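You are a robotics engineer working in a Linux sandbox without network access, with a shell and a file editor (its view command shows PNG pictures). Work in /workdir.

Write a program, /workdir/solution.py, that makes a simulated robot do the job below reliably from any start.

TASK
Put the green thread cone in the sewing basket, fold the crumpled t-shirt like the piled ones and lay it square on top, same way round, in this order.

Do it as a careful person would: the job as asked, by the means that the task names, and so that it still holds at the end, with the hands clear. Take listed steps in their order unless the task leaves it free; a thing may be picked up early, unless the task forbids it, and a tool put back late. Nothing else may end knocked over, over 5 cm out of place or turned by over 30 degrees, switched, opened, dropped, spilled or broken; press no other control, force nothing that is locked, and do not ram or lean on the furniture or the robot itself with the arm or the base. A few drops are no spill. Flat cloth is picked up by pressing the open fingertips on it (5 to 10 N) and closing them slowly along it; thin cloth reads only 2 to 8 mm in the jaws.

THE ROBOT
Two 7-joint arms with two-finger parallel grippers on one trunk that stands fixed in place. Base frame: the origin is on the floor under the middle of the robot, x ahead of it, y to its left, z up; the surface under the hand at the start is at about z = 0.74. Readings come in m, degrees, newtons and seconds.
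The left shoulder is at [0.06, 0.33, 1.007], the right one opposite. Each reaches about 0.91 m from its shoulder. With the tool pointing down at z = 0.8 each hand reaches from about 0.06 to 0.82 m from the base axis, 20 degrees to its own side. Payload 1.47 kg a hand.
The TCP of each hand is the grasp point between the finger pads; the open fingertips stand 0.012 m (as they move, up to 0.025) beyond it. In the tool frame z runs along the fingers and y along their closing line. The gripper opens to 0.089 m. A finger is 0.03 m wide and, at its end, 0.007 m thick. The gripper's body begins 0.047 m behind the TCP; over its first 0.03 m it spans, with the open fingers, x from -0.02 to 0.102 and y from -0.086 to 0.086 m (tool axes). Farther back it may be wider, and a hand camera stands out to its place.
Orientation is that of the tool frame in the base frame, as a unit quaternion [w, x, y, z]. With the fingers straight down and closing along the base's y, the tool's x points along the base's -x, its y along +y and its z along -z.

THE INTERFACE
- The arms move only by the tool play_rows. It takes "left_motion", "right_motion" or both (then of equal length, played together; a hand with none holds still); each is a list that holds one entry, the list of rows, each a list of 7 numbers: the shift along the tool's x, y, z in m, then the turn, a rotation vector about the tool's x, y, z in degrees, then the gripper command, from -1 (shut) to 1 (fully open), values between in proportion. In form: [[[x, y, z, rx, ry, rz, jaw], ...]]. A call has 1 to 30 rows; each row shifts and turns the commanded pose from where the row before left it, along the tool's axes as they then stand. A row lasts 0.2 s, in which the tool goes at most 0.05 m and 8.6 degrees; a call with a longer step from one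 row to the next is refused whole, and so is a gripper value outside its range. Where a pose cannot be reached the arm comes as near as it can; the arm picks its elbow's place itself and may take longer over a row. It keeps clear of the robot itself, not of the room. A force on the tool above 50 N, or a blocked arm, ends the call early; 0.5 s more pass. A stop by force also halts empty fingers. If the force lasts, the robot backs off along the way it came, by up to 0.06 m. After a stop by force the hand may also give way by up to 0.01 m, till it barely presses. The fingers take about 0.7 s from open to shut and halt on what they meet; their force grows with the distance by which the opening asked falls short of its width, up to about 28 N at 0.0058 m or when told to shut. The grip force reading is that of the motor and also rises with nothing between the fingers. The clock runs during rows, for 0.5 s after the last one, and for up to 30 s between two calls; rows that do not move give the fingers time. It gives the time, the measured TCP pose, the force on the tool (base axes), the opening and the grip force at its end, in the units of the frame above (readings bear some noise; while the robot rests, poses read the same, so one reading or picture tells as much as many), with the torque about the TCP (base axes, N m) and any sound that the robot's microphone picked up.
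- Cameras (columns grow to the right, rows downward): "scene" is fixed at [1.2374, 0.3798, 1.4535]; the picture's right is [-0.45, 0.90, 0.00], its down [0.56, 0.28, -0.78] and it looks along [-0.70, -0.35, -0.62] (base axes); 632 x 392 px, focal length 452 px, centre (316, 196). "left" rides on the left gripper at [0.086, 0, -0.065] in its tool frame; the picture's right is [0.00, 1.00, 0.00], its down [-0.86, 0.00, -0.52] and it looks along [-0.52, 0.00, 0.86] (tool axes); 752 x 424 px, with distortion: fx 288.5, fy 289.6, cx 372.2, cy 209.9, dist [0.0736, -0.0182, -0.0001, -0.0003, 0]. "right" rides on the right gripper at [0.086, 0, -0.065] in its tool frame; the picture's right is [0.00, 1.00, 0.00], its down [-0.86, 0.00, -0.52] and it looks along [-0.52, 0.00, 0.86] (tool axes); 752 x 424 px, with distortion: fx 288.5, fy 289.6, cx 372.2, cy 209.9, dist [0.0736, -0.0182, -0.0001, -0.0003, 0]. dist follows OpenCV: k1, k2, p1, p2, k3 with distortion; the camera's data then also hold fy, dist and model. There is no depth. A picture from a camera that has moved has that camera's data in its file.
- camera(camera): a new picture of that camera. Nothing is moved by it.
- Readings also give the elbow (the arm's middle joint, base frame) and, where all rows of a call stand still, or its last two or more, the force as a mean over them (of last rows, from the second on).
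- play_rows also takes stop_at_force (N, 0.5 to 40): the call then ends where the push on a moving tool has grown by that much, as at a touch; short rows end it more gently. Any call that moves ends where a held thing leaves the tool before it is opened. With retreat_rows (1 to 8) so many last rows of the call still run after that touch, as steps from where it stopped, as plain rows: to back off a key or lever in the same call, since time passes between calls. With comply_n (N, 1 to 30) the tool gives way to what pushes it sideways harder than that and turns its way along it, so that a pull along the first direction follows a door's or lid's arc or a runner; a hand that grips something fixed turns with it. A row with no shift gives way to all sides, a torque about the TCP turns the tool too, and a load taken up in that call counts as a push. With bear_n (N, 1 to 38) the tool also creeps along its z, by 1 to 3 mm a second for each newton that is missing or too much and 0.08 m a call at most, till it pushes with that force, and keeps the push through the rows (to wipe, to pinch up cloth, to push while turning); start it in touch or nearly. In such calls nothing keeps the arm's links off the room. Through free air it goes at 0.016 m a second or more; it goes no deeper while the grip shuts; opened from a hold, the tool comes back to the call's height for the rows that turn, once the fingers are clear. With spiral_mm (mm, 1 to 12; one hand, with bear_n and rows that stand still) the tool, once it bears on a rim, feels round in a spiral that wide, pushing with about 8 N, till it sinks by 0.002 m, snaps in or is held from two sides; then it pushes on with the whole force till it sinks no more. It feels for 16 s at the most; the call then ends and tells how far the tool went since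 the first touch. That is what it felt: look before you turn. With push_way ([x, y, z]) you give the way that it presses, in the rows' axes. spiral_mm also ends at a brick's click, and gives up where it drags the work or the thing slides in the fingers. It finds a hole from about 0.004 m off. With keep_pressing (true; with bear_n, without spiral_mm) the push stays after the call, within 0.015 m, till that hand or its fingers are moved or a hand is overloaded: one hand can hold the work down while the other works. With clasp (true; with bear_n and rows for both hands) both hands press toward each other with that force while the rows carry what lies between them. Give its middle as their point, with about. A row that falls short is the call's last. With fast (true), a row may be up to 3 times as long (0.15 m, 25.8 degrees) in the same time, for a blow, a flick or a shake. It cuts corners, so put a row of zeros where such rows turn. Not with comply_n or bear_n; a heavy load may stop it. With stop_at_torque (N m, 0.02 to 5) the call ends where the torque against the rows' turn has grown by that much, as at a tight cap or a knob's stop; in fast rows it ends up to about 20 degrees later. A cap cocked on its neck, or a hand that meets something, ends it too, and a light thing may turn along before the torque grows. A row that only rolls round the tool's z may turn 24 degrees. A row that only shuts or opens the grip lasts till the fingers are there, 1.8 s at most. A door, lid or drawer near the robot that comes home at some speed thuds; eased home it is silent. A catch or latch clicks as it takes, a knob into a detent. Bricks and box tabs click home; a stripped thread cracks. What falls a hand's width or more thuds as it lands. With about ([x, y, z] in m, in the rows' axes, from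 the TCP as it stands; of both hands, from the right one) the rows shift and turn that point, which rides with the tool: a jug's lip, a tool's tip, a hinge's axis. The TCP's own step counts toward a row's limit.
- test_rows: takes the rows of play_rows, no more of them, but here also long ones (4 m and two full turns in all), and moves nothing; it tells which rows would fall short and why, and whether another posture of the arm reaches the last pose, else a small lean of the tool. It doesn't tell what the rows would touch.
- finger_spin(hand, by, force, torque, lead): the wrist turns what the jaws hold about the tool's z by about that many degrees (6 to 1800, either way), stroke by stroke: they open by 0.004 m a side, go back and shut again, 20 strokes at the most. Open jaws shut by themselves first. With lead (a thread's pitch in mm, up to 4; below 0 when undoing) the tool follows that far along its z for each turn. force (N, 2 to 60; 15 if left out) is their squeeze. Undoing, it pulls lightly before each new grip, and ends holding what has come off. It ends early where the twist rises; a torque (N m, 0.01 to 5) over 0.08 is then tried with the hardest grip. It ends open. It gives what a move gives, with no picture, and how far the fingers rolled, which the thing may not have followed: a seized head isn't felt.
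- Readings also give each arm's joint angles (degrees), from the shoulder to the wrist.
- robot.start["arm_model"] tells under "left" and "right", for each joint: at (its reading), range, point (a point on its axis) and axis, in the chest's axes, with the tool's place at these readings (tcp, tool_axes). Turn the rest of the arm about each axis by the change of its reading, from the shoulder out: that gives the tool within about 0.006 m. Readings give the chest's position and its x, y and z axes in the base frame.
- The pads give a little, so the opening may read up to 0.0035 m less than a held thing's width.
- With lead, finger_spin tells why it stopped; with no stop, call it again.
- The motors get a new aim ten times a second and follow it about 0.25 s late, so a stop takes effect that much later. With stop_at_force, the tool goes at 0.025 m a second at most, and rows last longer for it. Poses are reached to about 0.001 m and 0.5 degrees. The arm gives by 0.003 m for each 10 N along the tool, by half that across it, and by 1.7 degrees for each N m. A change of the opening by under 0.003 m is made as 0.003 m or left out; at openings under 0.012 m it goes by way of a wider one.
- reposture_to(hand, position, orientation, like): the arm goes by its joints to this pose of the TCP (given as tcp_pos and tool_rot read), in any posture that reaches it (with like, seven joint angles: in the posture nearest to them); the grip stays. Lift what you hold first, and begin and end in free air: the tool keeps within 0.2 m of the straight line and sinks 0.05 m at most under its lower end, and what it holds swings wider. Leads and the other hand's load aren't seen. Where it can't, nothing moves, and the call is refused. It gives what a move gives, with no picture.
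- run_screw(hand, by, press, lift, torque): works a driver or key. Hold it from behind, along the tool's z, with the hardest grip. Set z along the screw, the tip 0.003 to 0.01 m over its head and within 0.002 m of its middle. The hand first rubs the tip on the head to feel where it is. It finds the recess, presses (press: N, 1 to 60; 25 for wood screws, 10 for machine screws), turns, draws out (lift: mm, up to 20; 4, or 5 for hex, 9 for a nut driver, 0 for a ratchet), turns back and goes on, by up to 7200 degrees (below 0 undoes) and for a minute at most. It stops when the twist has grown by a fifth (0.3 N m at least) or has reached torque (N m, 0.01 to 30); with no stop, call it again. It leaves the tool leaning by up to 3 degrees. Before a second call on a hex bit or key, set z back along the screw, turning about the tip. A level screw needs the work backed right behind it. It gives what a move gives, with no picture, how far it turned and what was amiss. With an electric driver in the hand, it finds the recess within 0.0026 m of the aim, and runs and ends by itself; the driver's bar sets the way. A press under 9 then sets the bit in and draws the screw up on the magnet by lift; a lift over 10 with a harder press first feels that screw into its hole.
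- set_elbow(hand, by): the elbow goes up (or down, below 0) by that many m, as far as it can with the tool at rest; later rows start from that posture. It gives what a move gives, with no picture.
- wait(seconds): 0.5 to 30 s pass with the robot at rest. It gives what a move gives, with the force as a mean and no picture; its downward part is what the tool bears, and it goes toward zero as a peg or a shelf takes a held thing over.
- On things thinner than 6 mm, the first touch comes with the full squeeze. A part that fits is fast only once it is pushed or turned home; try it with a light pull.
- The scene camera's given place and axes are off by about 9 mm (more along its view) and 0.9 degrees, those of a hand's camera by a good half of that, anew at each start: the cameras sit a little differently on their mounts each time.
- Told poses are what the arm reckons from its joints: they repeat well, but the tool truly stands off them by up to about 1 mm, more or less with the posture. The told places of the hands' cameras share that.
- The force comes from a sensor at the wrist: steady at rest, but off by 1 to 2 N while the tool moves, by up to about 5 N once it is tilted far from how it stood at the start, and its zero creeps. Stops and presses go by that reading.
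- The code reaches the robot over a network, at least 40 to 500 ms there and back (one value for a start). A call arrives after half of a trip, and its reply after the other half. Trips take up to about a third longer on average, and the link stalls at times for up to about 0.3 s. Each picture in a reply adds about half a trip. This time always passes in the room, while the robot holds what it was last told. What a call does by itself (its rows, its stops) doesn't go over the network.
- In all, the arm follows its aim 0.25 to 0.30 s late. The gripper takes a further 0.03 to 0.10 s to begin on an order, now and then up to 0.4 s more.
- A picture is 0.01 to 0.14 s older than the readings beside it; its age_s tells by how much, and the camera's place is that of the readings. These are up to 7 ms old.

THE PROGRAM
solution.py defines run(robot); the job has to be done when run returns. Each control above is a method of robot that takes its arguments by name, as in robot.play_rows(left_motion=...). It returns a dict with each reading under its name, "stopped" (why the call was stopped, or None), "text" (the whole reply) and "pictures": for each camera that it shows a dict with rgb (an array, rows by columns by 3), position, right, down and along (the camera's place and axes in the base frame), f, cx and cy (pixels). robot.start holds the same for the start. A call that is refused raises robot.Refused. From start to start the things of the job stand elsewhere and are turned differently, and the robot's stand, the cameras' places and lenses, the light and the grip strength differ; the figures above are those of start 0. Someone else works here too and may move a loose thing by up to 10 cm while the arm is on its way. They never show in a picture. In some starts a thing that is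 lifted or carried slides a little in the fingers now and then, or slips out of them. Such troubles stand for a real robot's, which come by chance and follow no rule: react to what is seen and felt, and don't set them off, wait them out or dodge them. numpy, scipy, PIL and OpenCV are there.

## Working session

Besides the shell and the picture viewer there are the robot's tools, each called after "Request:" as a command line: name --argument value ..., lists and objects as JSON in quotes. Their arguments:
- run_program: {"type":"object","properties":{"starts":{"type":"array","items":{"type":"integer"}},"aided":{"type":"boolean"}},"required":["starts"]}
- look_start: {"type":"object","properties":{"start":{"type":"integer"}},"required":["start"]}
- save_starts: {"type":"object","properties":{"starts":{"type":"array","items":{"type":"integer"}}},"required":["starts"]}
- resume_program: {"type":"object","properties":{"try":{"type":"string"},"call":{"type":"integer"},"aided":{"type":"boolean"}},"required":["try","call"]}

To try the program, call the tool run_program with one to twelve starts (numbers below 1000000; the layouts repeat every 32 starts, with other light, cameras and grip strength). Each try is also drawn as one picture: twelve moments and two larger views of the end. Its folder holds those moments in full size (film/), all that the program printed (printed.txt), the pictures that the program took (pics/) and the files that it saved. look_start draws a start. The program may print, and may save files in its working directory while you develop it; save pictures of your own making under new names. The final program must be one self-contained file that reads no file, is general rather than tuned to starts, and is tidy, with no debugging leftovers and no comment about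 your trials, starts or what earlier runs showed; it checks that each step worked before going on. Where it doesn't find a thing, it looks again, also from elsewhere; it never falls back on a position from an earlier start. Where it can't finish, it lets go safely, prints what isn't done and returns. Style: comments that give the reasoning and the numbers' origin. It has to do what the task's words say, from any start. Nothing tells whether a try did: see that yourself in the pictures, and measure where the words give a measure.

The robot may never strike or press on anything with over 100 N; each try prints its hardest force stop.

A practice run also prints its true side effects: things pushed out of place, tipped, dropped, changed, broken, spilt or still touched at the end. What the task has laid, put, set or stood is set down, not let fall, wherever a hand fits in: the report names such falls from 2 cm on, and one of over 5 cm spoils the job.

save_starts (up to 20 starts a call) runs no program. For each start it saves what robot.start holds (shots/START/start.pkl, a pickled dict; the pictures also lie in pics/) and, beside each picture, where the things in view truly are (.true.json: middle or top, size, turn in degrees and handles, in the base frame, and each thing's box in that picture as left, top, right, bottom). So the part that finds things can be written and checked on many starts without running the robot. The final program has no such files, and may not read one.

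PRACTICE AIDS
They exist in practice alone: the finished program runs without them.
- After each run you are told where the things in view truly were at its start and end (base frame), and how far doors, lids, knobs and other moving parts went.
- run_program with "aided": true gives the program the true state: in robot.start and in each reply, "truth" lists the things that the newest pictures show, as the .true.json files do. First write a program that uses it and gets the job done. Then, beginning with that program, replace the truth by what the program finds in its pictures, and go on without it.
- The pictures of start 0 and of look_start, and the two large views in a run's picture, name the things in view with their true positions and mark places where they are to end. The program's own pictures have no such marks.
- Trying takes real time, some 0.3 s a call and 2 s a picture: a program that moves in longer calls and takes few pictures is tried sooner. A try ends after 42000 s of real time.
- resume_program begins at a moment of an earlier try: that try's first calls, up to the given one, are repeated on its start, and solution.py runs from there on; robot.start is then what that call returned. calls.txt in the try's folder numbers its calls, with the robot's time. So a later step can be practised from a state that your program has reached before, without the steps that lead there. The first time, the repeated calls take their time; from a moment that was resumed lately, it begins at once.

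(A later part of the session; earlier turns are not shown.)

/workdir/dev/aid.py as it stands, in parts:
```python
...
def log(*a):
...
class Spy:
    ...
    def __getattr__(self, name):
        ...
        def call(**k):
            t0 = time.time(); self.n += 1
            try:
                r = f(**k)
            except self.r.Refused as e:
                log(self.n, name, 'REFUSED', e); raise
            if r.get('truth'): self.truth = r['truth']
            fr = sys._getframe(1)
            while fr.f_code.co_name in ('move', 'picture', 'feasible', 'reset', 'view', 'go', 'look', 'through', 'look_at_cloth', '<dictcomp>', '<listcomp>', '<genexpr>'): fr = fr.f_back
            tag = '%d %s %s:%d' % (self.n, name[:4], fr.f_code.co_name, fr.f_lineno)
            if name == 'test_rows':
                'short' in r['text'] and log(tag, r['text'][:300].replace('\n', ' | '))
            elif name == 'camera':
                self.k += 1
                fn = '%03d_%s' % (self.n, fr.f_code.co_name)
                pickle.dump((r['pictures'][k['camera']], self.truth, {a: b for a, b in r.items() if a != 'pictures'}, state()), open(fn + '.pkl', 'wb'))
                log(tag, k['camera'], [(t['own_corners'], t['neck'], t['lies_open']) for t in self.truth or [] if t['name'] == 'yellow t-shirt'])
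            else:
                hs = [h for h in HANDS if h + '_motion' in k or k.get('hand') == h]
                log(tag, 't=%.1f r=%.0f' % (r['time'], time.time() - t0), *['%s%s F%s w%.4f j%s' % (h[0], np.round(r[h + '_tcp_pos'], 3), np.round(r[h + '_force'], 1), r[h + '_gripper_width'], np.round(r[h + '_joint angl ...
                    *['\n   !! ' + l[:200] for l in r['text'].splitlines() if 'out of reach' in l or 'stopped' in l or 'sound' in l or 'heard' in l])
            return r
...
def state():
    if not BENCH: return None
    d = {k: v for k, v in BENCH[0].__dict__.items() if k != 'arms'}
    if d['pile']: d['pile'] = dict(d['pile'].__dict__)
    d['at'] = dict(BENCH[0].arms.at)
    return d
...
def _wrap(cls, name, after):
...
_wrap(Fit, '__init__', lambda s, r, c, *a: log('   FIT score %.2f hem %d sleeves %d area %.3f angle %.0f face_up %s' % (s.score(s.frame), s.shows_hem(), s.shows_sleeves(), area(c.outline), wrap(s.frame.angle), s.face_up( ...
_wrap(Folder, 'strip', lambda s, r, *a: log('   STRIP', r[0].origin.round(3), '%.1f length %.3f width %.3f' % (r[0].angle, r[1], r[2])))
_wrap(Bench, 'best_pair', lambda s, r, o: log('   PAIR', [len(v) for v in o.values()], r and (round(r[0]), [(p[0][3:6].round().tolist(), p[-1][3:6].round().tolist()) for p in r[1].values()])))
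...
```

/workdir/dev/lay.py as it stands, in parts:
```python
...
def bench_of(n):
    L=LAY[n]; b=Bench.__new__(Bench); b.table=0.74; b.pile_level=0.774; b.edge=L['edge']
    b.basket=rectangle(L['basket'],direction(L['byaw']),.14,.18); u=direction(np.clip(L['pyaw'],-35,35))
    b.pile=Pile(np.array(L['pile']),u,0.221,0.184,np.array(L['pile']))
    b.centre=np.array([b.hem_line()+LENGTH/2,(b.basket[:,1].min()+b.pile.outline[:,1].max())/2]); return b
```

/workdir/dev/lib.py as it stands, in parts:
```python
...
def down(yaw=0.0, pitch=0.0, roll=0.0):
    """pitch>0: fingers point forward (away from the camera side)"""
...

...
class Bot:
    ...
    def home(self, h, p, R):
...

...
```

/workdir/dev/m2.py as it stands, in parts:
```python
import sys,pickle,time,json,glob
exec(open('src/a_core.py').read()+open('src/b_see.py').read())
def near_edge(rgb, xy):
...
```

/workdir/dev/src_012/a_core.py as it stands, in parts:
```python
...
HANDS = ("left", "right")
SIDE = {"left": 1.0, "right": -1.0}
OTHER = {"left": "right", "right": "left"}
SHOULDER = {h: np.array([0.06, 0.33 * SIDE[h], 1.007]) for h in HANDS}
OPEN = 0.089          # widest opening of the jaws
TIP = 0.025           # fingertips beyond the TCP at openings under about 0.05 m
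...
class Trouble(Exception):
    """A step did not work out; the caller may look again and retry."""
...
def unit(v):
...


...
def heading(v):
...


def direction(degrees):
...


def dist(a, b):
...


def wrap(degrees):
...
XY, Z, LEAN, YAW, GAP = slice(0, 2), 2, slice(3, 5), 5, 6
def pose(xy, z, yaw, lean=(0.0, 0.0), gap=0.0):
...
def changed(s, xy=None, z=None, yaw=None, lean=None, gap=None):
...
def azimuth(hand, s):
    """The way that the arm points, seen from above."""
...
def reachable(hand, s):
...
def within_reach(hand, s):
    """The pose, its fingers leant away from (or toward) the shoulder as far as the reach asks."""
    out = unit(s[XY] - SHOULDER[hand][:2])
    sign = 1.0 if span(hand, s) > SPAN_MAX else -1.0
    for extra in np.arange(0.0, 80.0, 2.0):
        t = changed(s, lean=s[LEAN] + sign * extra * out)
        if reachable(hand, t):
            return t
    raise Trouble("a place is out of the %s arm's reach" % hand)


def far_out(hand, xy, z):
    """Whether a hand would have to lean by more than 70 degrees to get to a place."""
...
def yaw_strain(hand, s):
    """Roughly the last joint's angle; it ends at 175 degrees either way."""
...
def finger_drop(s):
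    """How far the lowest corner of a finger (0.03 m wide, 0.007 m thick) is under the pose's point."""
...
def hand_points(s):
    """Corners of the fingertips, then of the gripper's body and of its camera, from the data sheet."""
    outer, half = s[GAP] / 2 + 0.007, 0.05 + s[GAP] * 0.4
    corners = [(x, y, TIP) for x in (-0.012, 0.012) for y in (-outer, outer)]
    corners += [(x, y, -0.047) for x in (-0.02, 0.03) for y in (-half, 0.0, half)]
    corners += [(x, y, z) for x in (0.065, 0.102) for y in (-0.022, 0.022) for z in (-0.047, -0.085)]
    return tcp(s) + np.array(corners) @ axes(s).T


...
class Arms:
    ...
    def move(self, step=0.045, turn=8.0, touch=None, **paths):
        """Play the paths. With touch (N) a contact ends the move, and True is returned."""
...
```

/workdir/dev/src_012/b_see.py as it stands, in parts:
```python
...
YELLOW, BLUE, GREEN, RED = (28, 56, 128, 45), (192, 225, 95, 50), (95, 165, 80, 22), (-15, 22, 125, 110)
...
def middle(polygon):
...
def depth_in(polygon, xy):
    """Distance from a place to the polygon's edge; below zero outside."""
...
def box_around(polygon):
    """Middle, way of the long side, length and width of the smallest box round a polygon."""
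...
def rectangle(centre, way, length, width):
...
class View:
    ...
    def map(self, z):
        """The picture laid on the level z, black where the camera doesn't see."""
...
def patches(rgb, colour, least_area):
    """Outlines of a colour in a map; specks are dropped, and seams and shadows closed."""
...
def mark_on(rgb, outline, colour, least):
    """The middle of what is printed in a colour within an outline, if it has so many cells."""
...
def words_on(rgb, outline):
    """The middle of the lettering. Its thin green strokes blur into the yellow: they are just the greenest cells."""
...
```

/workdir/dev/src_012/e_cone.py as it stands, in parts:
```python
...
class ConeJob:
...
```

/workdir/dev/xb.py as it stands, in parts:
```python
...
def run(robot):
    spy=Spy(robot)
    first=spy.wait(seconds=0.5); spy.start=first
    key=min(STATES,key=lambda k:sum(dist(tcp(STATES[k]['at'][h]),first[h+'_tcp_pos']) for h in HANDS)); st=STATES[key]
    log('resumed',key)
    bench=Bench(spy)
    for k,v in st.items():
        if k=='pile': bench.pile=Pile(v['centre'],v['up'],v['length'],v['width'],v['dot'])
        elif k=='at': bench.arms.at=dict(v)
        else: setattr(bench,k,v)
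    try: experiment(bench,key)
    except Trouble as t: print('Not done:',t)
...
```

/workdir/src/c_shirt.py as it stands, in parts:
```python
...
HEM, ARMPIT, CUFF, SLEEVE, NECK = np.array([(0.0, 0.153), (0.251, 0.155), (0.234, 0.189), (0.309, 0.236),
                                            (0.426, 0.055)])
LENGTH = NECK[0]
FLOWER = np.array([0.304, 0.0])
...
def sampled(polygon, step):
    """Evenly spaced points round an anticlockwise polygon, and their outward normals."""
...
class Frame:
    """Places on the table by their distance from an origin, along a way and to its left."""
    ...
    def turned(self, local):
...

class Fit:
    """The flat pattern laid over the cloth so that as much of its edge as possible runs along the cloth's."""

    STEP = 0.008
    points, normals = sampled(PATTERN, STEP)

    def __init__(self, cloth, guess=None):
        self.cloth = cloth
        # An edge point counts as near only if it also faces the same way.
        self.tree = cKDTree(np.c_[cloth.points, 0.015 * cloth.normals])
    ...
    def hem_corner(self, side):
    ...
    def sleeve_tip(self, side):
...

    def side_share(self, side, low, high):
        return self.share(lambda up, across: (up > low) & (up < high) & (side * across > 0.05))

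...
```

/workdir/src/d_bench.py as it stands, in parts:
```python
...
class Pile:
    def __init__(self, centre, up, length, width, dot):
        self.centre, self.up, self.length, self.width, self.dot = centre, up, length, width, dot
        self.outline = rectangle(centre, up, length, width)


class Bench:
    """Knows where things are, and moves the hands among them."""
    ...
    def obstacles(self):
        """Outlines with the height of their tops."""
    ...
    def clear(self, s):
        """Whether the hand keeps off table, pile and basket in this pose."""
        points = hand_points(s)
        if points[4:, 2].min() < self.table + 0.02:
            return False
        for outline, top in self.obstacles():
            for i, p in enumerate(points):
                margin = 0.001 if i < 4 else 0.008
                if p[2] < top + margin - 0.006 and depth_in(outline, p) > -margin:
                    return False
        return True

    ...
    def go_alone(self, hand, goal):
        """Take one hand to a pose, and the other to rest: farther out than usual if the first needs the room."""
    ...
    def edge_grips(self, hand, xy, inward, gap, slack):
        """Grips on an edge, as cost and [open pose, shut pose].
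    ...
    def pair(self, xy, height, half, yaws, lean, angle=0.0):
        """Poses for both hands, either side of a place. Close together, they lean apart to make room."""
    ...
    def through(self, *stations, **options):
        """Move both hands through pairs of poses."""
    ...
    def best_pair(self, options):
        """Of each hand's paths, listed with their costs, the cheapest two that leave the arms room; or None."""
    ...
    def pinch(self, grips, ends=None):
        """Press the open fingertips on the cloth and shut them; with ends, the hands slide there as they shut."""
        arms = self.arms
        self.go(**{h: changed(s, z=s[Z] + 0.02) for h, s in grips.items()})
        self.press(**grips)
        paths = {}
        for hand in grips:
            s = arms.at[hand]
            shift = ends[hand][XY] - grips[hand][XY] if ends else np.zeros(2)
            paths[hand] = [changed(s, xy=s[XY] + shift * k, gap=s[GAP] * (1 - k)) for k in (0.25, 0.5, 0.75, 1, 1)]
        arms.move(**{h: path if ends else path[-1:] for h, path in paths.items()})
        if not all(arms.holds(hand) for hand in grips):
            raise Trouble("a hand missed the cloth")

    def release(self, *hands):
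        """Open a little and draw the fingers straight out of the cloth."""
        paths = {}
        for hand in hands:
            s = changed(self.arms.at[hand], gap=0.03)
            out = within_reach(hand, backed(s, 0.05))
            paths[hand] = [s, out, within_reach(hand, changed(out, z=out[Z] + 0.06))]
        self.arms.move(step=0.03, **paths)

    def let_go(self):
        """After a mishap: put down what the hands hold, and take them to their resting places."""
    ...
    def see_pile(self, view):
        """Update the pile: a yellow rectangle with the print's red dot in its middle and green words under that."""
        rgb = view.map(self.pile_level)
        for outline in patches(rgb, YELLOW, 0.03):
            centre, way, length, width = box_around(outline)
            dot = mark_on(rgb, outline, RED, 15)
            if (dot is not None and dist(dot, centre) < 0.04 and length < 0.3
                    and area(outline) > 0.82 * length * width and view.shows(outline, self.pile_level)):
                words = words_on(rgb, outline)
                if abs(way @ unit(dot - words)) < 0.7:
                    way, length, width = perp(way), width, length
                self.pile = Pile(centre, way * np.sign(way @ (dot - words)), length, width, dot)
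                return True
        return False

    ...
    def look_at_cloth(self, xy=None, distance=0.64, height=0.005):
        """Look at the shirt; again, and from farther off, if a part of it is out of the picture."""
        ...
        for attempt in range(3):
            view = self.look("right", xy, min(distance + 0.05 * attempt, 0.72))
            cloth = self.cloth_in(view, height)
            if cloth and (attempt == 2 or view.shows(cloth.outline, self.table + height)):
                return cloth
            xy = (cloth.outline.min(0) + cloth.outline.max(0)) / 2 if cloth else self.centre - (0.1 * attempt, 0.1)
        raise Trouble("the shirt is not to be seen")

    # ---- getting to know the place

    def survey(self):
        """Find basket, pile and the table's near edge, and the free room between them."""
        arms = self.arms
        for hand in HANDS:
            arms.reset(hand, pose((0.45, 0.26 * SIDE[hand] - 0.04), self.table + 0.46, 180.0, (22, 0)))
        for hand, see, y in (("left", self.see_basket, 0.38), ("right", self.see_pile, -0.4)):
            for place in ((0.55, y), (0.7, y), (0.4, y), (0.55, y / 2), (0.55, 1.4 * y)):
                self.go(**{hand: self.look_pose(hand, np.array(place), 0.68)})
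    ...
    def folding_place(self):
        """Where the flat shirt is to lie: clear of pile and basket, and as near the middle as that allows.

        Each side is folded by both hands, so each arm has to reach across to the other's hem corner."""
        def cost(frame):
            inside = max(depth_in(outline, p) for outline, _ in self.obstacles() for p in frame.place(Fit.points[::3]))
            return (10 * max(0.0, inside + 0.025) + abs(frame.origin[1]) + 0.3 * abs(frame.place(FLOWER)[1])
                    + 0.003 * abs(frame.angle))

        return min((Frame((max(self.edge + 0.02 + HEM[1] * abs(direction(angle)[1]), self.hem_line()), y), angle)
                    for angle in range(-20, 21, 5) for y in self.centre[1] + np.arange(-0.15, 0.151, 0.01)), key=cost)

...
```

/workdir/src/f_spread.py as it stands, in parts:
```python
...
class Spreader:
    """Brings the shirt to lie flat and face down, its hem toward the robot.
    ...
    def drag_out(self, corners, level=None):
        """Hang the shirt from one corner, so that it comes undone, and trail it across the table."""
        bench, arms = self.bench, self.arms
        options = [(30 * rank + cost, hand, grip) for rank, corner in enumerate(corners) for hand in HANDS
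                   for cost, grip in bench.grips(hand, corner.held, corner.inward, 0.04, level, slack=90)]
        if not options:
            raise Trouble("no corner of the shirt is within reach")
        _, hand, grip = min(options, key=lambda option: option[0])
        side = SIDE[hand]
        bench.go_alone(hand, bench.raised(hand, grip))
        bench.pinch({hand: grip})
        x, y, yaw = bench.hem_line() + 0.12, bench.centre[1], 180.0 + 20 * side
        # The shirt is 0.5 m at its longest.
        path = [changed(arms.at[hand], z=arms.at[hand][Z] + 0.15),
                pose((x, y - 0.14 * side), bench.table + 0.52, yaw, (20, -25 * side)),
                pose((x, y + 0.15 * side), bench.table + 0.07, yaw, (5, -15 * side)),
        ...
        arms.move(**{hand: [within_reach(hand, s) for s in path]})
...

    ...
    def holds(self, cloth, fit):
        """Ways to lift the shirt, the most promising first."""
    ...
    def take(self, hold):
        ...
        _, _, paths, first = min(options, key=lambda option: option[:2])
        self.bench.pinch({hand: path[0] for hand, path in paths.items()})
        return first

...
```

View /workdir/dev/v.png

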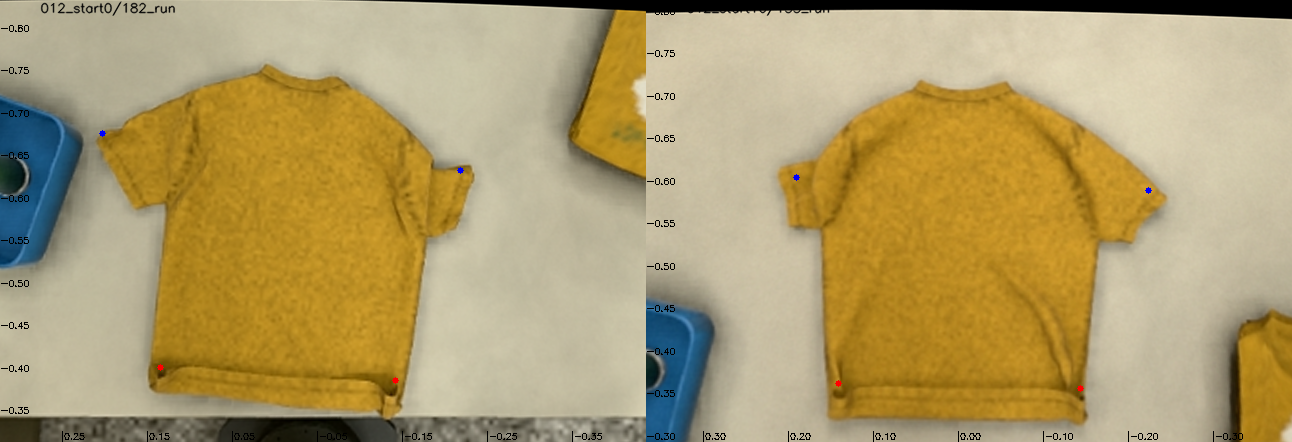

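```bash
cd /workdir && python3 - <<'E'
def sub(f,a,b):
    s=open(f).read(); assert s.count(a)==1,(f,a,s.count(a)); open(f,'w').write(s.replace(a,b))
sub('src/c_shirt.py','''class Fit:
''','''class Band:
    """Folded cloth between two long edges that run about along a frame.

    Its own frame starts in the middle of the end behind. bulge is how far any cloth stands out beside the edges."""

    def __init__(self, cloth, frame):
        local, facing = frame.local(cloth.points), cloth.normals @ frame.left
        low, high = local[:, 0].min(), local[:, 0].max()
        inner = (local[:, 0] > low + 0.02) & (local[:, 0] < high - 0.04)
        edges = [local[inner & (side * facing > 0.7)] for side in (1, -1)]
        if min(map(len, edges)) < 15:
            raise Trouble("the folded shirt has no straight edges")
        left, right = (np.polyfit(*edge.T, 1) for edge in edges)
        slope, offset = (left + right) / 2
        frame = Frame(frame.place((low, offset + slope * low)), frame.angle + np.degrees(np.arctan(slope)))
        local = frame.local(cloth.points)
        end = np.median(local[(local[:, 0] < 0.04) & (abs(local[:, 1]) < 0.065), 0])
        self.frame = Frame(frame.place((end, 0)), frame.angle)
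        self.length, self.width = local[:, 0].max() - end, np.polyval(left - right, (low + high) / 2)
        self.bulge = abs(local[:, 1]).max() - self.width / 2
        self.centre = self.frame.place((self.length / 2, 0))


class Fit:
''')
sub('src/c_shirt.py','''    def side_share(self, side, low, high):''','''    def side_edge(self, side, low, high):
        """How far out the cloth's edge lies on one side, at each of its points between two lengths from the hem."""
        up, across = self.frame.local(self.cloth.points).T
        return side * across[(up > low) & (up < high) & (side * across > 0.03)
                             & (side * self.cloth.normals @ self.frame.left > 0.5)]

    def side_share(self, side, low, high):''')
sub('src/a_core.py','''    """Corners of the fingertips, then of the gripper's body and of its camera, from the data sheet."""
    outer, half = s[GAP] / 2 + 0.007, 0.05 + s[GAP] * 0.4
    corners = [(x, y, TIP) for x in (-0.012, 0.012) for y in (-outer, outer)]
    corners += [(x, y, -0.047) for x in (-0.02, 0.03) for y in (-half, 0.0, half)]
''','''    """Corners of the fingertips, then of the knuckles, the gripper's body and its camera, from the data sheet."""
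    outer, half = s[GAP] / 2 + 0.007, 0.05 + s[GAP] * 0.4
    corners = [(x, y, TIP) for x in (-0.012, 0.012) for y in (-outer, outer)]
    corners += [(x, y, -0.02) for x in (-0.015, 0.015) for y in (-outer - 0.014, outer + 0.014)]
    corners += [(x, y, -0.047) for x in (-0.02, 0.03) for y in (-half, 0.0, half)]
''')
sub('src/d_bench.py','''        if points[4:, 2].min() < self.table + 0.02:''','''        if points[8:, 2].min() < self.table + 0.02:''')
sub('src/d_bench.py','''                margin = 0.001 if i < 4 else 0.008
                if p[2] < top + margin - 0.006 and depth_in(outline, p) > -margin:''','''                # Fingertips may press on a top; the rest of the hand stays over it. Outlines are good to 0.008 m.
                if p[2] < top + (-0.005 if i < 4 else 0.002) and depth_in(outline, p) > -0.008:''')
sub('src/d_bench.py','''    def __init__(self, centre, up, length, width, dot):
        self.centre, self.up, self.length, self.width, self.dot = centre, up, length, width, dot
        self.outline = rectangle(centre, up, length, width)
''','''    """The folded shirts. Their frame lies in the middle, and points to the collar."""

    def __init__(self, frame, length, width, dot):
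        self.frame, self.length, self.width, self.dot = frame, length, width, dot
        self.centre, self.outline = frame.origin, rectangle(frame.origin, frame.up, length, width)

    def moved(self, frame):
        return Pile(frame, self.length, self.width, frame.place(self.frame.local(self.dot)))
''')
sub('src/d_bench.py','''Pile(centre, way * np.sign(way @ (dot - words)), length, width, dot)''','''Pile(Frame(centre, heading(way * np.sign(way @ (dot - words)))), length, width, dot)''')
sub('src/d_bench.py','''        Each side is folded by both hands, so each arm has to reach across to the other's hem corner."""
        def cost(frame):
            inside = max(depth_in(outline, p) for outline, _ in self.obstacles() for p in frame.place(Fit.points[::3]))
            return (10 * max(0.0, inside + 0.025) + abs(frame.origin[1]) + 0.3 * abs(frame.place(FLOWER)[1])
                    + 0.003 * abs(frame.angle))
''','''        Each side is folded by both hands, so each arm has to reach across to the other's hem corner. Before
        that, both have to hold the hem over the collar's place; high up they reach 0.87 m from the shoulder."""
        def cost(frame):
            inside = max(depth_in(outline, p) for outline, _ in self.obstacles() for p in frame.place(Fit.points[::3]))
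            stretch = max(dist(frame.place((LENGTH, SIDE[h] * HEM[1])), SHOULDER[h][:2]) for h in HANDS)
            return (6 * max(0.0, inside + 0.045) + abs(frame.origin[1]) + 0.3 * abs(frame.place(FLOWER)[1])
                    + 0.003 * abs(frame.angle) + 3 * max(0.0, stretch - 0.87))
''')
E
cat > src/g_fold.py <<'E'


# ------------------------------------------------------------------- folding

NARROWER, LONGER, CROSS_LEAN = 0.016, 0.02, 25


class Folder:
    """Folds the flat shirt, face down: both sides in, then the hem up toward the shoulders."""

    def __init__(self, bench, fit):
        self.bench, self.arms, self.fit = bench, bench.arms, fit
        self.half = (bench.pile.width - NARROWER) / 2

    def arcs(self, hand, start, goal, crease, inward, height, pull=0.0):
        """Paths, with their costs, that pinch an edge at start and carry it over a crease to the goal."""
        bench, options = self.bench, []
        before, after = (crease - start) @ inward, (goal - crease) @ inward
        aside = (goal - start) - ((goal - start) @ inward) * inward
        for cost, (opened, shut) in bench.edge_grips(hand, start, inward, 0.04, 30):
            drawn = changed(shut, xy=shut[XY] - pull * inward, z=shut[Z] + 0.004)
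            for lean in (25, 0):
                # On the way up the flap is at its full length, which draws out any pleat. The arc is a little
                # flat, so that the shirt is not dragged; leaning over with it, the fingers lay the edge flatter.
                path = [drawn] + [changed(shut, xy=drawn[XY] + min(1.0, 3 * k) * aside
                                          + inward * (before - after * np.cos(np.pi * k)),
                                          z=shut[Z] + 0.85 * after * np.sin(np.pi * k) + height * k,
                                          lean=shut[LEAN] - lean * k * inward) for k in np.linspace(0, 1, 7)[1:]]
                # Let go, the pinched edge stands up; the finger behind it strokes it down.
                path += [changed(path[-1], gap=0.02), changed(path[-1], xy=path[-1][XY] + 0.02 * inward, gap=0.02)]
                if not any(far_out(hand, s[XY], s[Z]) for s in path):
                    path = [within_reach(hand, s) for s in path]
                    if max(yaw_strain(hand, s) for s in path) < 135 and all(bench.clear(s) for s in path):
                        options.append((cost + 25 - lean, [opened, shut] + path))
        return sorted(options, key=lambda option: option[0])

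    def fold(self, plans):
        """Make a fold with both hands, by the cheapest of the plans. Returns False if they didn't get hold."""
        bench, arms = self.bench, self.arms
        plans = [plan for plan in map(bench.best_pair, plans) if plan]
        if not plans:
            raise Trouble("an edge of the shirt is out of reach")
        paths = min(plans, key=lambda plan: plan[0])[1]
        if not bench.pinch_edge(paths):
            return False
        arms.move(step=0.022, **{h: path[2:-2] for h, path in paths.items()})
        if not all(arms.holds(hand) for hand in HANDS):
            raise Trouble("the shirt slipped out of a hand")
        arms.move(step=0.01, **{h: [path[-2], path[-2], path[-1]] for h, path in paths.items()})
        bench.release(*HANDS)
        return True

    def look(self):
        self.fit = Fit(self.bench.look_at_cloth(self.fit.frame.place((LENGTH / 2, 0)), 0.6), self.fit.frame)

    def fold_side(self, side, half, bite):
        """Fold one side in, by its hem corner and its sleeve, at a crease so far from the middle."""
        fit = self.fit
        local = fit.frame.local(fit.cloth.points)
        # The hem may be rumpled from the last hold, so lengths count from the collar.
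        frame = Frame(fit.frame.place((local[abs(local[:, 1]) < 0.09, 0].max() - LENGTH, 0)), fit.frame.angle)
        inward, crease = -side * frame.left, frame.place((0, side * half))
        hem, tip = fit.hem_corner(side), fit.sleeve_tip(side)
        if hem is None or tip is None:
            raise Trouble("a side of the shirt is in disorder")
        up, across = frame.local(hem.xy) * (1, side) + (0.018, 0.003 - bite)
        corner = (frame.place((up, side * across)), frame.place((up, side * (2 * half - HEM[1] + bite))), crease, inward, 0.011)

        def sleeve(hand):
            # Close beside pile or basket there is no room for a finger outside the tip; it is then taken farther in.
            return sorted(((cost + 1500 * more, path) for more in (0.0, 0.015, 0.03) for cost, path in self.arcs(
                hand, tip.xy + (bite + more) * tip.inward,
                frame.place((SLEEVE[0] - 0.003, side * (2 * half - SLEEVE[1] + bite + more + 0.005))),
                crease, inward, 0.018)), key=lambda option: option[0])

        return self.fold([{hand: sleeve(hand), OTHER[hand]: self.arcs(OTHER[hand], *corner)} for hand in HANDS])

    def fold_across(self, strip, bite):
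        """Fold the hem up. Returns the frame of what is left, from the crease on; None if the hands got no hold."""
        frame, crease = strip.frame, strip.length - self.bench.pile.length - LONGER
        # Far out the hands would lie too flat, so the shirt is first drawn nearer, its hem over the table's edge if need be.
        farthest = max(dist(frame.place((2 * crease, SIDE[h] * 0.06)), SHOULDER[h][:2]) for h in HANDS)
        pull = np.clip(farthest - 0.7, 0.0, min(0.13, frame.origin[0] - 0.27))
        across = strip.width / 2 - 0.026
        if self.fold([{h: self.arcs(h, frame.place((bite, SIDE[h] * across)), frame.place((2 * crease - bite, SIDE[h] * across)),
                                    frame.place((crease, 0)), frame.up, 0.024, pull) for h in HANDS}]):
            return Frame(frame.place((crease - pull, 0)), frame.angle)
        return None

    def run(self):
        """Returns the folded shirt as a band."""
        bench, half, bites = self.bench, self.half, (0.022, 0.028, 0.034)
        for side in (1, -1):
            for bite in bites:
                folded = self.fold_side(side, half, bite)
                self.look()
                if folded:
                    break
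            edge = self.fit.side_edge(side, 0.02, 0.36)
            if len(edge) < 40 or np.percentile(abs(edge - half), 90) > 0.022:
                raise Trouble("a side fold did not come out straight")
            # What the first crease is off is partly made up for by the second; a crease's roll adds 0.004 m.
            half = self.half - np.clip(np.median(edge) - 0.004 - self.half, -0.006, 0.006)
        for bite in bites:
            strip = Band(self.fit.cloth, self.fit.frame)
            if abs(strip.width - 2 * self.half - 0.008) > 0.018 or strip.bulge > 0.015:
                raise Trouble("the side folds are not square")
            frame = self.fold_across(strip, bite)
            if frame:
                return bench.look_at_packet(frame)
            self.look()
        raise Trouble("the hands got no hold of the hem")
E
cat > src/h_stack.py <<'E'


# -------------------------------------------------------------------- piling

BITE, END_LEAN, BEYOND, NEARER = 0.022, 45, 0.0, 0.008


def swung(frame, shift, turn, share=1.0):
    """A frame part of the way along the circular arc that shifts and turns it by so much."""
    half = np.radians(turn) / 2
    length = np.sin(share * half) / np.sin(half) if abs(turn) > 0.1 else share
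    return Frame(frame.origin + length * Frame((0, 0), turn * (share - 1) / 2).turned(shift), frame.angle + share * turn)


class Stacker:
    """Lays the folded shirt on the pile, face up.

    That takes both hands, for in one it hangs in pleats. Where the left arm does not reach the pile, the pile
    is slid nearer first and back to its place afterwards."""

    def __init__(self, bench):
        self.bench, self.arms = bench, bench.arms
        self.home = None                  # the pile's own place, while it is away from it

    def see_pile(self):
        bench = self.bench
        if not any(bench.see_pile(bench.look("right", bench.pile.centre, distance)) for distance in (0.45, 0.6, 0.7)):
            raise Trouble("the pile is not to be seen")

    # ---- sliding the pile

    def push_path(self, goal):
        """Hand poses that push the pile toward a frame, and the frame that they take it to.

        Two fingertips side by side steer it like a barrow, as long as the line of the push runs between them."""
        bench, pile = self.bench, self.bench.pile
        start, shift = pile.frame, goal.origin - pile.centre
        length = np.linalg.norm(shift)
        turn = np.clip(wrap(goal.angle - start.angle), -180 * length, 180 * length)
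        way = heading(shift) - turn / 2 - start.angle
        for face in sorted((0, 90, 180, 270), key=lambda face: abs(wrap(way - face)))[:2]:
            slant = np.clip(wrap(way - face), -25, 25)       # within the fingers' friction
            push = direction(start.angle + face + slant + turn / 2)
            push *= push @ shift
            depth = (pile.width if face % 180 else pile.length) / 2
            # To turn it, the push has to pass its middle by its radius of gyration (0.08 m) squared over the arc's radius.
            aside = -depth * np.tan(np.radians(slant)) - 0.08 ** 2 * np.radians(turn) / max(length, 0.01)

            def at(share, off, height):
                frame = swung(start, push, turn, share)
                frame = Frame(frame.origin, frame.angle + face)
                xy = frame.place((-depth - 0.016 - off, np.clip(aside, -0.04, 0.04)))
                plain = 180.0 + heading(pile.centre - SHOULDER["right"][:2])
                yaw = plain + wrap(start.angle + face - plain) + share * turn
                s = within_reach("right", pose(xy, 0.0, yaw, 15 * frame.up, 0.075))
                return changed(s, z=bench.table + height + finger_drop(s) - 0.004)

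            path = [at(0, 0.025, 0.1), at(0, 0.025, 0.0), *(at(k, 0, 0.0) for k in np.linspace(0, 1, 7)),
                    at(1, 0.02, 0.003), at(1, 0.03, 0.12)]
            if (np.linalg.norm(push) > 0.01 and max(yaw_strain("right", s) for s in path) < 155
                    and max(finger_drop(s) for s in path[1:-1]) < 0.022
                    and min(s[LEAN] @ direction(s[YAW]) for s in path[1:-1]) > 0):
                return path, swung(start, push, turn)
        return None, start

    def slide(self, goal):
        bench, arms = self.bench, self.arms
        path, end = self.push_path(goal)
        if path is None:
            raise Trouble("the pile can't be pushed that way")
        bench.go_alone("right", path[0])
        arms.move(step=0.02, right=[changed(path[1], z=path[1][Z] + 0.06)])
        if arms.move(touch=6.0, right=[path[1]]) and arms.at["right"][Z] > path[1][Z] + 0.012:
            raise Trouble("the fingers met something beside the pile")
        arms.move(step=0.012, turn=3.0, right=path[2:-2])
        bench.pile = bench.pile.moved(end)
        arms.move(step=0.025, right=path[-2:])

    def awkwardness(self, frame):
        """By how much the left arm has to stretch to a pile's far end, and the right one is cramped at its near end."""
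        return (4.0 * max(0.0, dist(frame.place((0.09, 0.06)), SHOULDER["left"][:2]) - 0.81)
                + 1.5 * max(0.0, 0.4 - dist(frame.place((-0.09, -0.06)), SHOULDER["right"][:2])))

    def places(self):
        """Where the pile and, beside it, the folded shirt had best lie."""
        bench, pile, options = self.bench, self.bench.pile, []
        x = max(bench.edge + 0.14, 0.46)

        def beside(outline):
            """The y of an outline's points abreast of the shirt."""
            points = sampled(outline, 0.02)[0]
            return points[abs(points[:, 0] - x) < 0.16, 1]

        basket = beside(bench.basket).min(initial=0.4)
        for length, slant, bend in itertools.product(np.arange(0.0, 0.35, 0.02), range(-20, 21, 10), range(-150, 151, 50)):
            turn = bend * length
            frame = swung(pile.frame, length * direction(pile.frame.angle + 90 + slant + turn / 2), turn)
            outline = pile.moved(frame).outline
            # The shirt is 0.19 m wide, and the hands need 0.06 m on either side of it.
            low, high = beside(outline).max(initial=-0.4) + 0.155, basket - 0.155
            y = np.clip(0.0, low, high) if low < high else (low + high) / 2
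            cost = (self.awkwardness(frame) + 0.06 * (length > 0) + 0.5 * length + 0.0007 * (abs(slant) + abs(turn))
                    + 0.0007 * abs(frame.angle) + 4 * max(0.0, low - high) + 0.5 * abs(y))
            if length == 0 or outline[:, 0].min() > bench.edge + 0.01:
                options.append((cost, length, frame, np.array([x, y])))
        return next((frame, spot) for _, length, frame, spot in sorted(options, key=lambda option: option[0])
                    if length == 0 or self.push_path(frame)[0])

    def see_stack(self):
        """The picture of the pile with the shirt on it as a map, and their outline in that."""
        bench = self.bench
        rgb = bench.look("right", bench.pile.centre, 0.45).map(bench.pile_top + 0.012)
        found = patches(rgb, YELLOW, 0.02)
        if not found:
            raise Trouble("the pile is not to be seen")
        return rgb, min(found, key=lambda outline: dist(middle(outline), bench.pile.centre))

    def put_back(self):
        """Slide the pile back to where it was found."""
        bench = self.bench
        for _ in range(4):
            if self.home is None or (dist(bench.pile.centre, self.home.origin) < 0.022
                                     and abs(wrap(bench.pile.frame.angle - self.home.angle)) < 15):
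                self.home = None
                return
            # How the shirt lies on the pile is measured first; from it the pile's place is known afterwards.
            before = self.stack_frame()
            on_pile = bench.pile.frame.local(before.origin), before.angle - bench.pile.frame.angle
            self.slide(self.home)
            after = self.stack_frame()
            angle = after.angle - on_pile[1]
            bench.pile = bench.pile.moved(Frame(after.origin - Frame((0, 0), angle).turned(on_pile[0]), angle))
        raise Trouble("the pile is not back in its place")

    def stack_frame(self):
        centre, way, _, _ = box_around(self.see_stack()[1])
        angle = self.bench.pile.frame.angle
        return Frame(centre, angle + wrap(4 * (heading(way) - angle)) / 4)

    # ---- the shirt

    def spin(self, packet, spot):
        """Turn the folded shirt about on the table, under two fingertips, so that its crease faces away."""
        bench, arms = self.bench, self.arms
        turn = wrap(-packet.frame.angle) + 180.0
        centre = packet.frame.place((packet.length / 2 - 0.01, 0))
        s = within_reach("right", pose(centre, bench.table + 0.07, 180.0, gap=OPEN))
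        s[YAW] += azimuth("right", s) - turn / 2
        bench.go_alone("right", s)
        arms.move(right=[changed(s, z=bench.table + 0.025)])
        if not arms.move(touch=4.0, right=[changed(s, z=bench.table - 0.02)]):
            raise Trouble("the fingers did not meet the folded shirt")
        s = arms.at["right"]
        goal = spot + (0.01, 0.0)
        arms.move(turn=6.0, step=0.02, right=[changed(s, yaw=s[YAW] + turn, xy=goal, lean=(0, 0))])
        arms.move(right=[changed(arms.at["right"], z=bench.table + 0.1)])
        return Frame(spot + (packet.length / 2, 0), 180.0)

    def take(self, packet):
        """Pinch the crease near both its ends. Returns how far in; None if the hands got no hold."""
        bench = self.bench
        plan = bench.best_pair({h: bench.edge_grips(h, packet.frame.place((BITE, -SIDE[h] * (packet.width / 2 - 0.024))),
                                                    packet.frame.up, 0.05, 15) for h in HANDS})
        if plan is None:
            raise Trouble("the folded shirt is out of reach")
        return bench.pinch_edge(plan[1])

    def lay(self, packet):
        """Lift the shirt by its crease, and trail it on to the pile from the far end to the near one."""
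        bench, arms, pile = self.bench, self.arms, self.bench.pile
        half, angle = dist(arms.at["left"][XY], arms.at["right"][XY]) / 2, wrap(packet.frame.angle + 180.0)
        yaws = {hand: arms.at[hand][YAW] - angle for hand in HANDS}
        drop, top = packet.length - BITE, bench.pile_top - bench.table

        def over_table(along, height):
            return bench.pair(packet.frame.place((BITE + along, 0)), height, half, yaws, 0, angle)

        def over_pile(along, height, lean):
            xy = pile.frame.place((along + BITE - NEARER - packet.length / 2, 0))
            return bench.pair(xy, top + height, half, yaws, lean, pile.frame.angle)

        bench.through(over_table(0.02, 0.07), over_table(0.1, 0.16), over_table(0.12, top + drop + 0.025),
                      over_pile(drop + BEYOND, drop + 0.025, 10), step=0.03)
        if not all(arms.holds(hand) for hand in HANDS):
            raise Trouble("the shirt slipped out of a hand")
        bench.through(over_pile(drop + BEYOND - 0.005, drop, 15), over_pile(drop / 2, drop / 2 + 0.015, 35),
                      over_pile(0.025, 0.035, END_LEAN), over_pile(0, 0.02, END_LEAN), step=0.02)
        bench.release(*HANDS)

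    def lies_well(self):
        """The print is where the pile's was and the same way round, and no cloth is over 0.025 m beyond its edges."""
        pile = self.bench.pile
        rgb, outline = self.see_stack()
        dot = mark_on(rgb, outline, RED, 15)
        beyond = (abs(pile.frame.local(outline)) - (pile.length / 2, pile.width / 2)).max()
        return (dot is not None and dist(dot, pile.dot) < 0.03 and beyond < 0.025
                and unit(dot - words_on(rgb, outline)) @ pile.frame.up > 0.9)

    def run(self, packet):
        bench = self.bench
        self.see_pile()
        place, spot = self.places()
        frame = self.spin(packet, spot)
        if dist(place.origin, bench.pile.centre) > 0.01:
            self.home = bench.pile.frame
            self.slide(place)
        self.see_pile()
        for _ in range(3):
            packet = bench.look_at_packet(frame)
            if self.take(packet):
                self.lay(packet)
                if not self.lies_well():
                    raise Trouble("the shirt does not lie square on the pile")
                return self.put_back()
        raise Trouble("the hands got no hold of the folded shirt")


def run(robot):
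    bench = Bench(robot)
    try:
        bench.survey()
        ConeJob(bench).run()
        Stacker(bench).run(Folder(bench, Spreader(bench).run()).run())
    except Trouble as trouble:
        print("Not done:", trouble)
    bench.let_go()
E
python3 - <<'E'
def sub(f,a,b):
    s=open(f).read(); assert s.count(a)==1,(f,a,s.count(a)); open(f,'w').write(s.replace(a,b))
f='/workdir/src/d_bench.py'
sub(f,'''    def release(self, *hands):''','''    def pinch_edge(self, paths):
        """Pinch with both hands by the first two poses of their paths. After a miss they let go, and False is returned."""
        if self.pinch({h: path[0] for h, path in paths.items()}, {h: path[1] for h, path in paths.items()}):
            return True
        self.release(*HANDS)
        return False

    def release(self, *hands):''')
sub(f,'''        """Press the open fingertips on the cloth and shut them; with ends, the hands slide there as they shut."""''',
'''        """Press the open fingertips on the cloth and shut them; with ends, the hands slide there as they shut.

        Returns whether they all got hold."""''')
sub(f,'''        if not all(arms.holds(hand) for hand in grips):
            raise Trouble("a hand missed the cloth")
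''','''        return all(arms.holds(hand) for hand in grips)
''')
sub(f,'''    # ---- getting to know the place
''','''    def look_at_packet(self, frame):
        """The folded shirt as a band from its crease on, which is about where a frame is."""
        # Its rounded edges stand about 0.012 m over the table.
        packet = Band(self.look_at_cloth(frame.place((0.11, 0)), 0.45, 0.012), frame)
        if max(abs(packet.length - self.pile.length), abs(packet.width - self.pile.width)) > 0.032 or packet.bulge > 0.018:
            raise Trouble("the folded shirt is out of shape")
        return packet

    # ---- getting to know the place
''')
f='/workdir/src/f_spread.py'
sub(f,'''        bench.pinch({hand: grip})
''','''        if not bench.pinch({hand: grip}):
            raise Trouble("the hand missed the cloth")
''')
sub(f,'''        self.bench.pinch({hand: path[0] for hand, path in paths.items()})
''','''        if not self.bench.pinch({hand: path[0] for hand, path in paths.items()}):
            raise Trouble("a hand missed the cloth")
''')
f='/workdir/dev/aid.py'
sub(f,'''    if d['pile']: d['pile'] = dict(d['pile'].__dict__)''','''    if d['pile']: p = d['pile']; d['pile'] = dict(centre=p.centre, up=p.frame.up, length=p.length, width=p.width, dot=p.dot, outline=p.outline)''')
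sub(f,'''_wrap(Folder, 'strip', lambda s, r, *a: log('   STRIP', r[0].origin.round(3), '%.1f length %.3f width %.3f' % (r[0].angle, r[1], r[2])))''',
'''_wrap(Band, '__init__', lambda s, r, *a: log('   BAND', s.frame.origin.round(3), '%.1f length %.3f width %.3f bulge %.3f' % (s.frame.angle, s.length, s.width, s.bulge)))
_wrap(Fit, 'side_edge', lambda s, r, *a: log('   EDGE', a[0], len(r), len(r) and np.percentile(r, [0, 10, 50, 90, 100]).round(3)))
_wrap(Stacker, 'places', lambda s, r: log('   PLACES', s.bench.pile.centre.round(3), round(s.bench.pile.frame.angle), '->', r[0].origin.round(3), round(r[0].angle), r[1].round(3), 'awk %.2f' % s.awkwardness(r[0])))
_wrap(Stacker, 'slide', lambda s, r, g: log('   SLID', s.bench.pile.centre.round(3), round(s.bench.pile.frame.angle), 'goal', g.origin.round(3), round(g.angle)))
_wrap(Stacker, 'stack_frame', lambda s, r: log('   STACK', r.origin.round(3), round(r.angle)))
_wrap(Stacker, 'lies_well', lambda s, r: log('   WELL', r))
_wrap(Bench, 'see_pile', lambda s, r, v: r and log('   PILE', s.pile.centre.round(3), '%.1f %.3f %.3f' % (s.pile.frame.angle, s.pile.length, s.pile.width)))''')
sub(f,"'look_at_cloth', ","'look_at_cloth', 'see_stack', ")
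E
echo "VARIANTS = {}" > dev/variants.py; cat dev/build.sh; sed -i 's/\[a-g\]/[a-h]/' dev/build.sh dev/xb.py dev/lay.py
sed -i "s/bench.pile=Pile(v\['centre'\],v\['up'\],v\['length'\],v\['width'\],v\['dot'\])/bench.pile=Pile(Frame(v['centre'],heading(v['up'])),v['length'],v['width'],v['dot'])/" dev/xb.py
sed -i "s/Pile(np.array(L\['pile'\]),u,0.221/Pile(Frame(L['pile'],heading(u)),0.221/" dev/lay.py
cat > dev/e7.py <<'E'
exec(open('dev/lay.py').read())
import time
for n in range(32):
    b=bench_of(n); b.arms=None; s=Stacker(b); t=time.time(); f,spot=s.places(); home=b.pile.frame; S=SHOULDER
    out=''
    if dist(f.origin,home.origin)>0.01:
        p,e=s.push_path(f); b.pile=b.pile.moved(e); q,e2=s.push_path(home)
        out='err %.3f drop %.3f | back %s err %.3f %.0f'%(dist(e.origin,f.origin),max(map(finger_drop,p[1:-1])),q and '%.3f'%max(map(finger_drop,q[1:-1])),dist(e2.origin,home.origin),e2.angle-home.angle)
    g=b.pile; b.pile=b.pile.moved(home); fp=b.folding_place()
    print('%2d'%n,home.origin.round(2),'%3.0f'%home.angle,'->',f.origin.round(2),'%3.0f'%f.angle,'d %.2f'%dist(f.origin,home.origin),spot.round(2),'FL %.2f NR %.2f'%(dist(f.place((0.09,0.06)),S['left'][:2]),dist(f.place((-0.09,-0.06)),S['right'][:2])),out,'| fold',fp.origin.round(2),fp.angle,'%.3f'%max(depth_in(o,p) for o,_ in b.obstacles() for p in fp.place(Fit.points)))
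E
python3 dev/e7.py
```

```text
cd /workdir && cat src/[a-g]_*.py dev/aid.py dev/variants.py $1 > solution.pyTraceback (most recent call last):
  File "/workdir/dev/e7.py", line 4, in <module>
    b=bench_of(n); b.arms=None; s=Stacker(b); t=time.time(); f,spot=s.places(); home=b.pile.frame; S=SHOULDER
                                                                    ~~~~~~~~^^
  File "<string>", line 1628, in places
  File "<string>", line 1629, in <genexpr>
  File "<string>", line 1580, in push_path
  File "<string>", line 1577, in at
  File "<string>", line 121, in within_reach
Trouble: a place is out of the right arm's reach
```

```bash
cd /workdir && python3 - <<'E'
def sub(f,a,b):
    s=open(f).read(); assert s.count(a)==1,(f,a,s.count(a)); open(f,'w').write(s.replace(a,b))
sub('src/a_core.py','''        if reachable(hand, t):
            return t
    raise Trouble("a place is out of the %s arm's reach" % hand)
''','''        if reachable(hand, t):
            break
    return t
''')
sub('src/a_core.py','''    """The pose, its fingers leant away from (or toward) the shoulder as far as the reach asks."""''','''    """The pose, its fingers leant away from (or toward) the shoulder as far as the reach asks, or as far as helps."""''')
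sub('src/h_stack.py','''            if (np.linalg.norm(push) > 0.01 and max(yaw_strain("right", s) for s in path) < 155
''','''            if (np.linalg.norm(push) > 0.01 and all(reachable("right", s) and yaw_strain("right", s) < 155 for s in path)
''')
sub('src/g_fold.py','''                if not any(far_out(hand, s[XY], s[Z]) for s in path):
                    path = [within_reach(hand, s) for s in path]
                    if max(yaw_strain(hand, s) for s in path) < 135 and all(bench.clear(s) for s in path):
                        options.append((cost + 25 - lean, [opened, shut] + path))
''','''                path = [within_reach(hand, s) for s in path]
                if all(reachable(hand, s) and yaw_strain(hand, s) < 135 and bench.clear(s) for s in path):
                    options.append((cost + 25 - lean, [opened, shut] + path))
''')
E
python3 dev/e7.py
```

```text
 0 [ 0.73 -0.45] -21 -> [ 0.73 -0.45] -21 d 0.00 [0.48 0.  ] FL 1.09 NR 0.58  | fold [ 0.39 -0.  ] -10.0 -0.041
 1 [ 0.47 -0.43]  22 -> [ 0.47 -0.43]  22 d 0.00 [0.46 0.  ] FL 0.82 NR 0.39  | fold [ 0.34 -0.  ] 0.0 -0.117
 2 [ 0.6 -0.3] -17 -> [ 0.6 -0.3] -17 d 0.00 [0.5 0. ] FL 0.87 NR 0.43  | fold [0.4  0.01] 5.0 -0.042
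 3 [ 0.67 -0.4 ] -10 -> [ 0.67 -0.4 ] -10 d 0.00 [0.46 0.  ] FL 0.98 NR 0.52  | fold [ 0.34 -0.  ] 0.0 -0.059
 4 [ 0.56 -0.48]  -2 -> [ 0.56 -0.48]  -2 d 0.00 [0.46 0.  ] FL 0.97 NR 0.46  | fold [0.34 0.  ] 0.0 -0.061
 5 [ 0.53 -0.43]   0 -> [ 0.53 -0.43]   0 d 0.00 [0.46 0.  ] FL 0.90 NR 0.41  | fold [0.34 0.  ] 0.0 -0.086
 6 [ 0.57 -0.43]   3 -> [ 0.57 -0.43]   3 d 0.00 [0.46 0.  ] FL 0.92 NR 0.46  | fold [ 0.34 -0.  ] 0.0 -0.077
 7 [ 0.46 -0.33]  13 -> [ 0.46 -0.33]  13 d 0.00 [0.46 0.  ] FL 0.75 NR 0.34  | fold [0.34 0.01] 0.0 -0.049
 8 [ 0.55 -0.29]  22 -> [ 0.55 -0.29]  22 d 0.00 [0.46 0.  ] FL 0.77 NR 0.44  | fold [0.34 0.01] 15.0 -0.043
 9 [ 0.37 -0.43]  35 -> [ 0.37 -0.43]  35 d 0.00 [0.46 0.  ] FL 0.75 NR 0.34  | fold [0.34 0.  ] 0.0 -0.128
10 [ 0.6  -0.36] -16 -> [ 0.6  -0.36] -16 d 0.00 [0.46 0.  ] FL 0.92 NR 0.44  | fold [0.34 0.01] 0.0 -0.042
11 [ 0.45 -0.3 ] -22 -> [ 0.45 -0.3 ] -22 d 0.00 [0.46 0.  ] FL 0.79 NR 0.28  | fold [0.34 0.02] 0.0 -0.044
12 [ 0.4 -0.5]  11 -> [ 0.4 -0.5]  11 d 0.00 [0.46 0.  ] FL 0.86 NR 0.36  | fold [ 0.34 -0.01] 0.0 -0.042
13 [ 0.55 -0.4 ] -22 -> [ 0.55 -0.4 ] -22 d 0.00 [0.46 0.  ] FL 0.93 NR 0.40  | fold [0.34 0.  ] 0.0 -0.098
14 [ 0.6  -0.48]   0 -> [ 0.6  -0.48]   0 d 0.00 [0.54 0.  ] FL 0.98 NR 0.50  | fold [ 0.43 -0.02] -5.0 -0.052
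15 [ 0.45 -0.43]  35 -> [ 0.45 -0.43]  35 d 0.00 [0.46 0.  ] FL 0.79 NR 0.41  | fold [0.34 0.  ] 0.0 -0.122
16 [ 0.33 -0.4 ]  -2 -> [ 0.33 -0.4 ]  -2 d 0.00 [0.46 0.  ] FL 0.77 NR 0.22  | fold [ 0.34 -0.  ] 0.0 -0.128
17 [ 0.55 -0.36]  -6 -> [ 0.55 -0.36]  -6 d 0.00 [0.46 0.  ] FL 0.87 NR 0.40  | fold [ 0.34 -0.  ] 0.0 -0.043
18 [ 0.57 -0.52]  10 -> [ 0.57 -0.52]  10 d 0.00 [0.46 0.  ] FL 0.97 NR 0.51  | fold [0.39 0.  ] -20.0 -0.061
19 [ 0.55 -0.54]  -3 -> [ 0.55 -0.54]  -3 d 0.00 [ 0.46 -0.01] FL 1.00 NR 0.48  | fold [ 0.34 -0.04] -10.0 -0.046
20 [ 0.49 -0.5 ]   3 -> [ 0.49 -0.5 ]   3 d 0.00 [0.46 0.  ] FL 0.93 NR 0.42  | fold [0.34 0.  ] -15.0 -0.049
21 [ 0.66 -0.53]  -6 -> [ 0.66 -0.53]  -6 d 0.00 [0.53 0.  ] FL 1.07 NR 0.56  | fold [ 0.42 -0.01] -5.0 -0.046
22 [ 0.67 -0.59] -26 -> [ 0.67 -0.59] -26 d 0.00 [ 0.46 -0.05] FL 1.15 NR 0.57  | fold [ 0.34 -0.09] -5.0 -0.047
23 [ 0.54 -0.3 ]  -1 -> [ 0.54 -0.3 ]  -1 d 0.00 [0.46 0.  ] FL 0.81 NR 0.39  | fold [0.34 0.  ] 10.0 -0.047
24 [ 0.7  -0.45] -29 -> [ 0.7  -0.45] -29 d 0.00 [0.52 0.  ] FL 1.08 NR 0.55  | fold [ 0.43 -0.01] -10.0 -0.039
25 [ 0.48 -0.49]  -8 -> [ 0.48 -0.49]  -8 d 0.00 [0.46 0.  ] FL 0.93 NR 0.38  | fold [ 0.34 -0.01] 0.0 -0.046
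26 [ 0.66 -0.17]  11 -> [ 0.66 -0.17]  11 d 0.00 [0.53 0.09] FL 0.80 NR 0.53  | fold [0.41 0.21] 0.0 -0.038
27 [ 0.54 -0.22]   3 -> [ 0.54 -0.22]   3 d 0.00 [0.46 0.03] FL 0.74 NR 0.39  | fold [0.34 0.06] 15.0 -0.047
28 [ 0.52 -0.47]  30 -> [ 0.52 -0.47]  30 d 0.00 [0.46 0.  ] FL 0.87 NR 0.48  | fold [0.34 0.  ] 0.0 -0.049
29 [ 0.64 -0.25] -11 -> [ 0.64 -0.25] -11 d 0.00 [0.46 0.01] FL 0.87 NR 0.49  | fold [0.35 0.02] 15.0 -0.046
30 [ 0.55 -0.29]  23 -> [ 0.55 -0.29]  23 d 0.00 [0.46 0.  ] FL 0.76 NR 0.43  | fold [0.35 0.01] 15.0 -0.052
31 [ 0.64 -0.27]   5 -> [ 0.64 -0.27]   5 d 0.00 [0.46 0.  ] FL 0.85 NR 0.50  | fold [0.34 0.01] 15.0 -0.042
```

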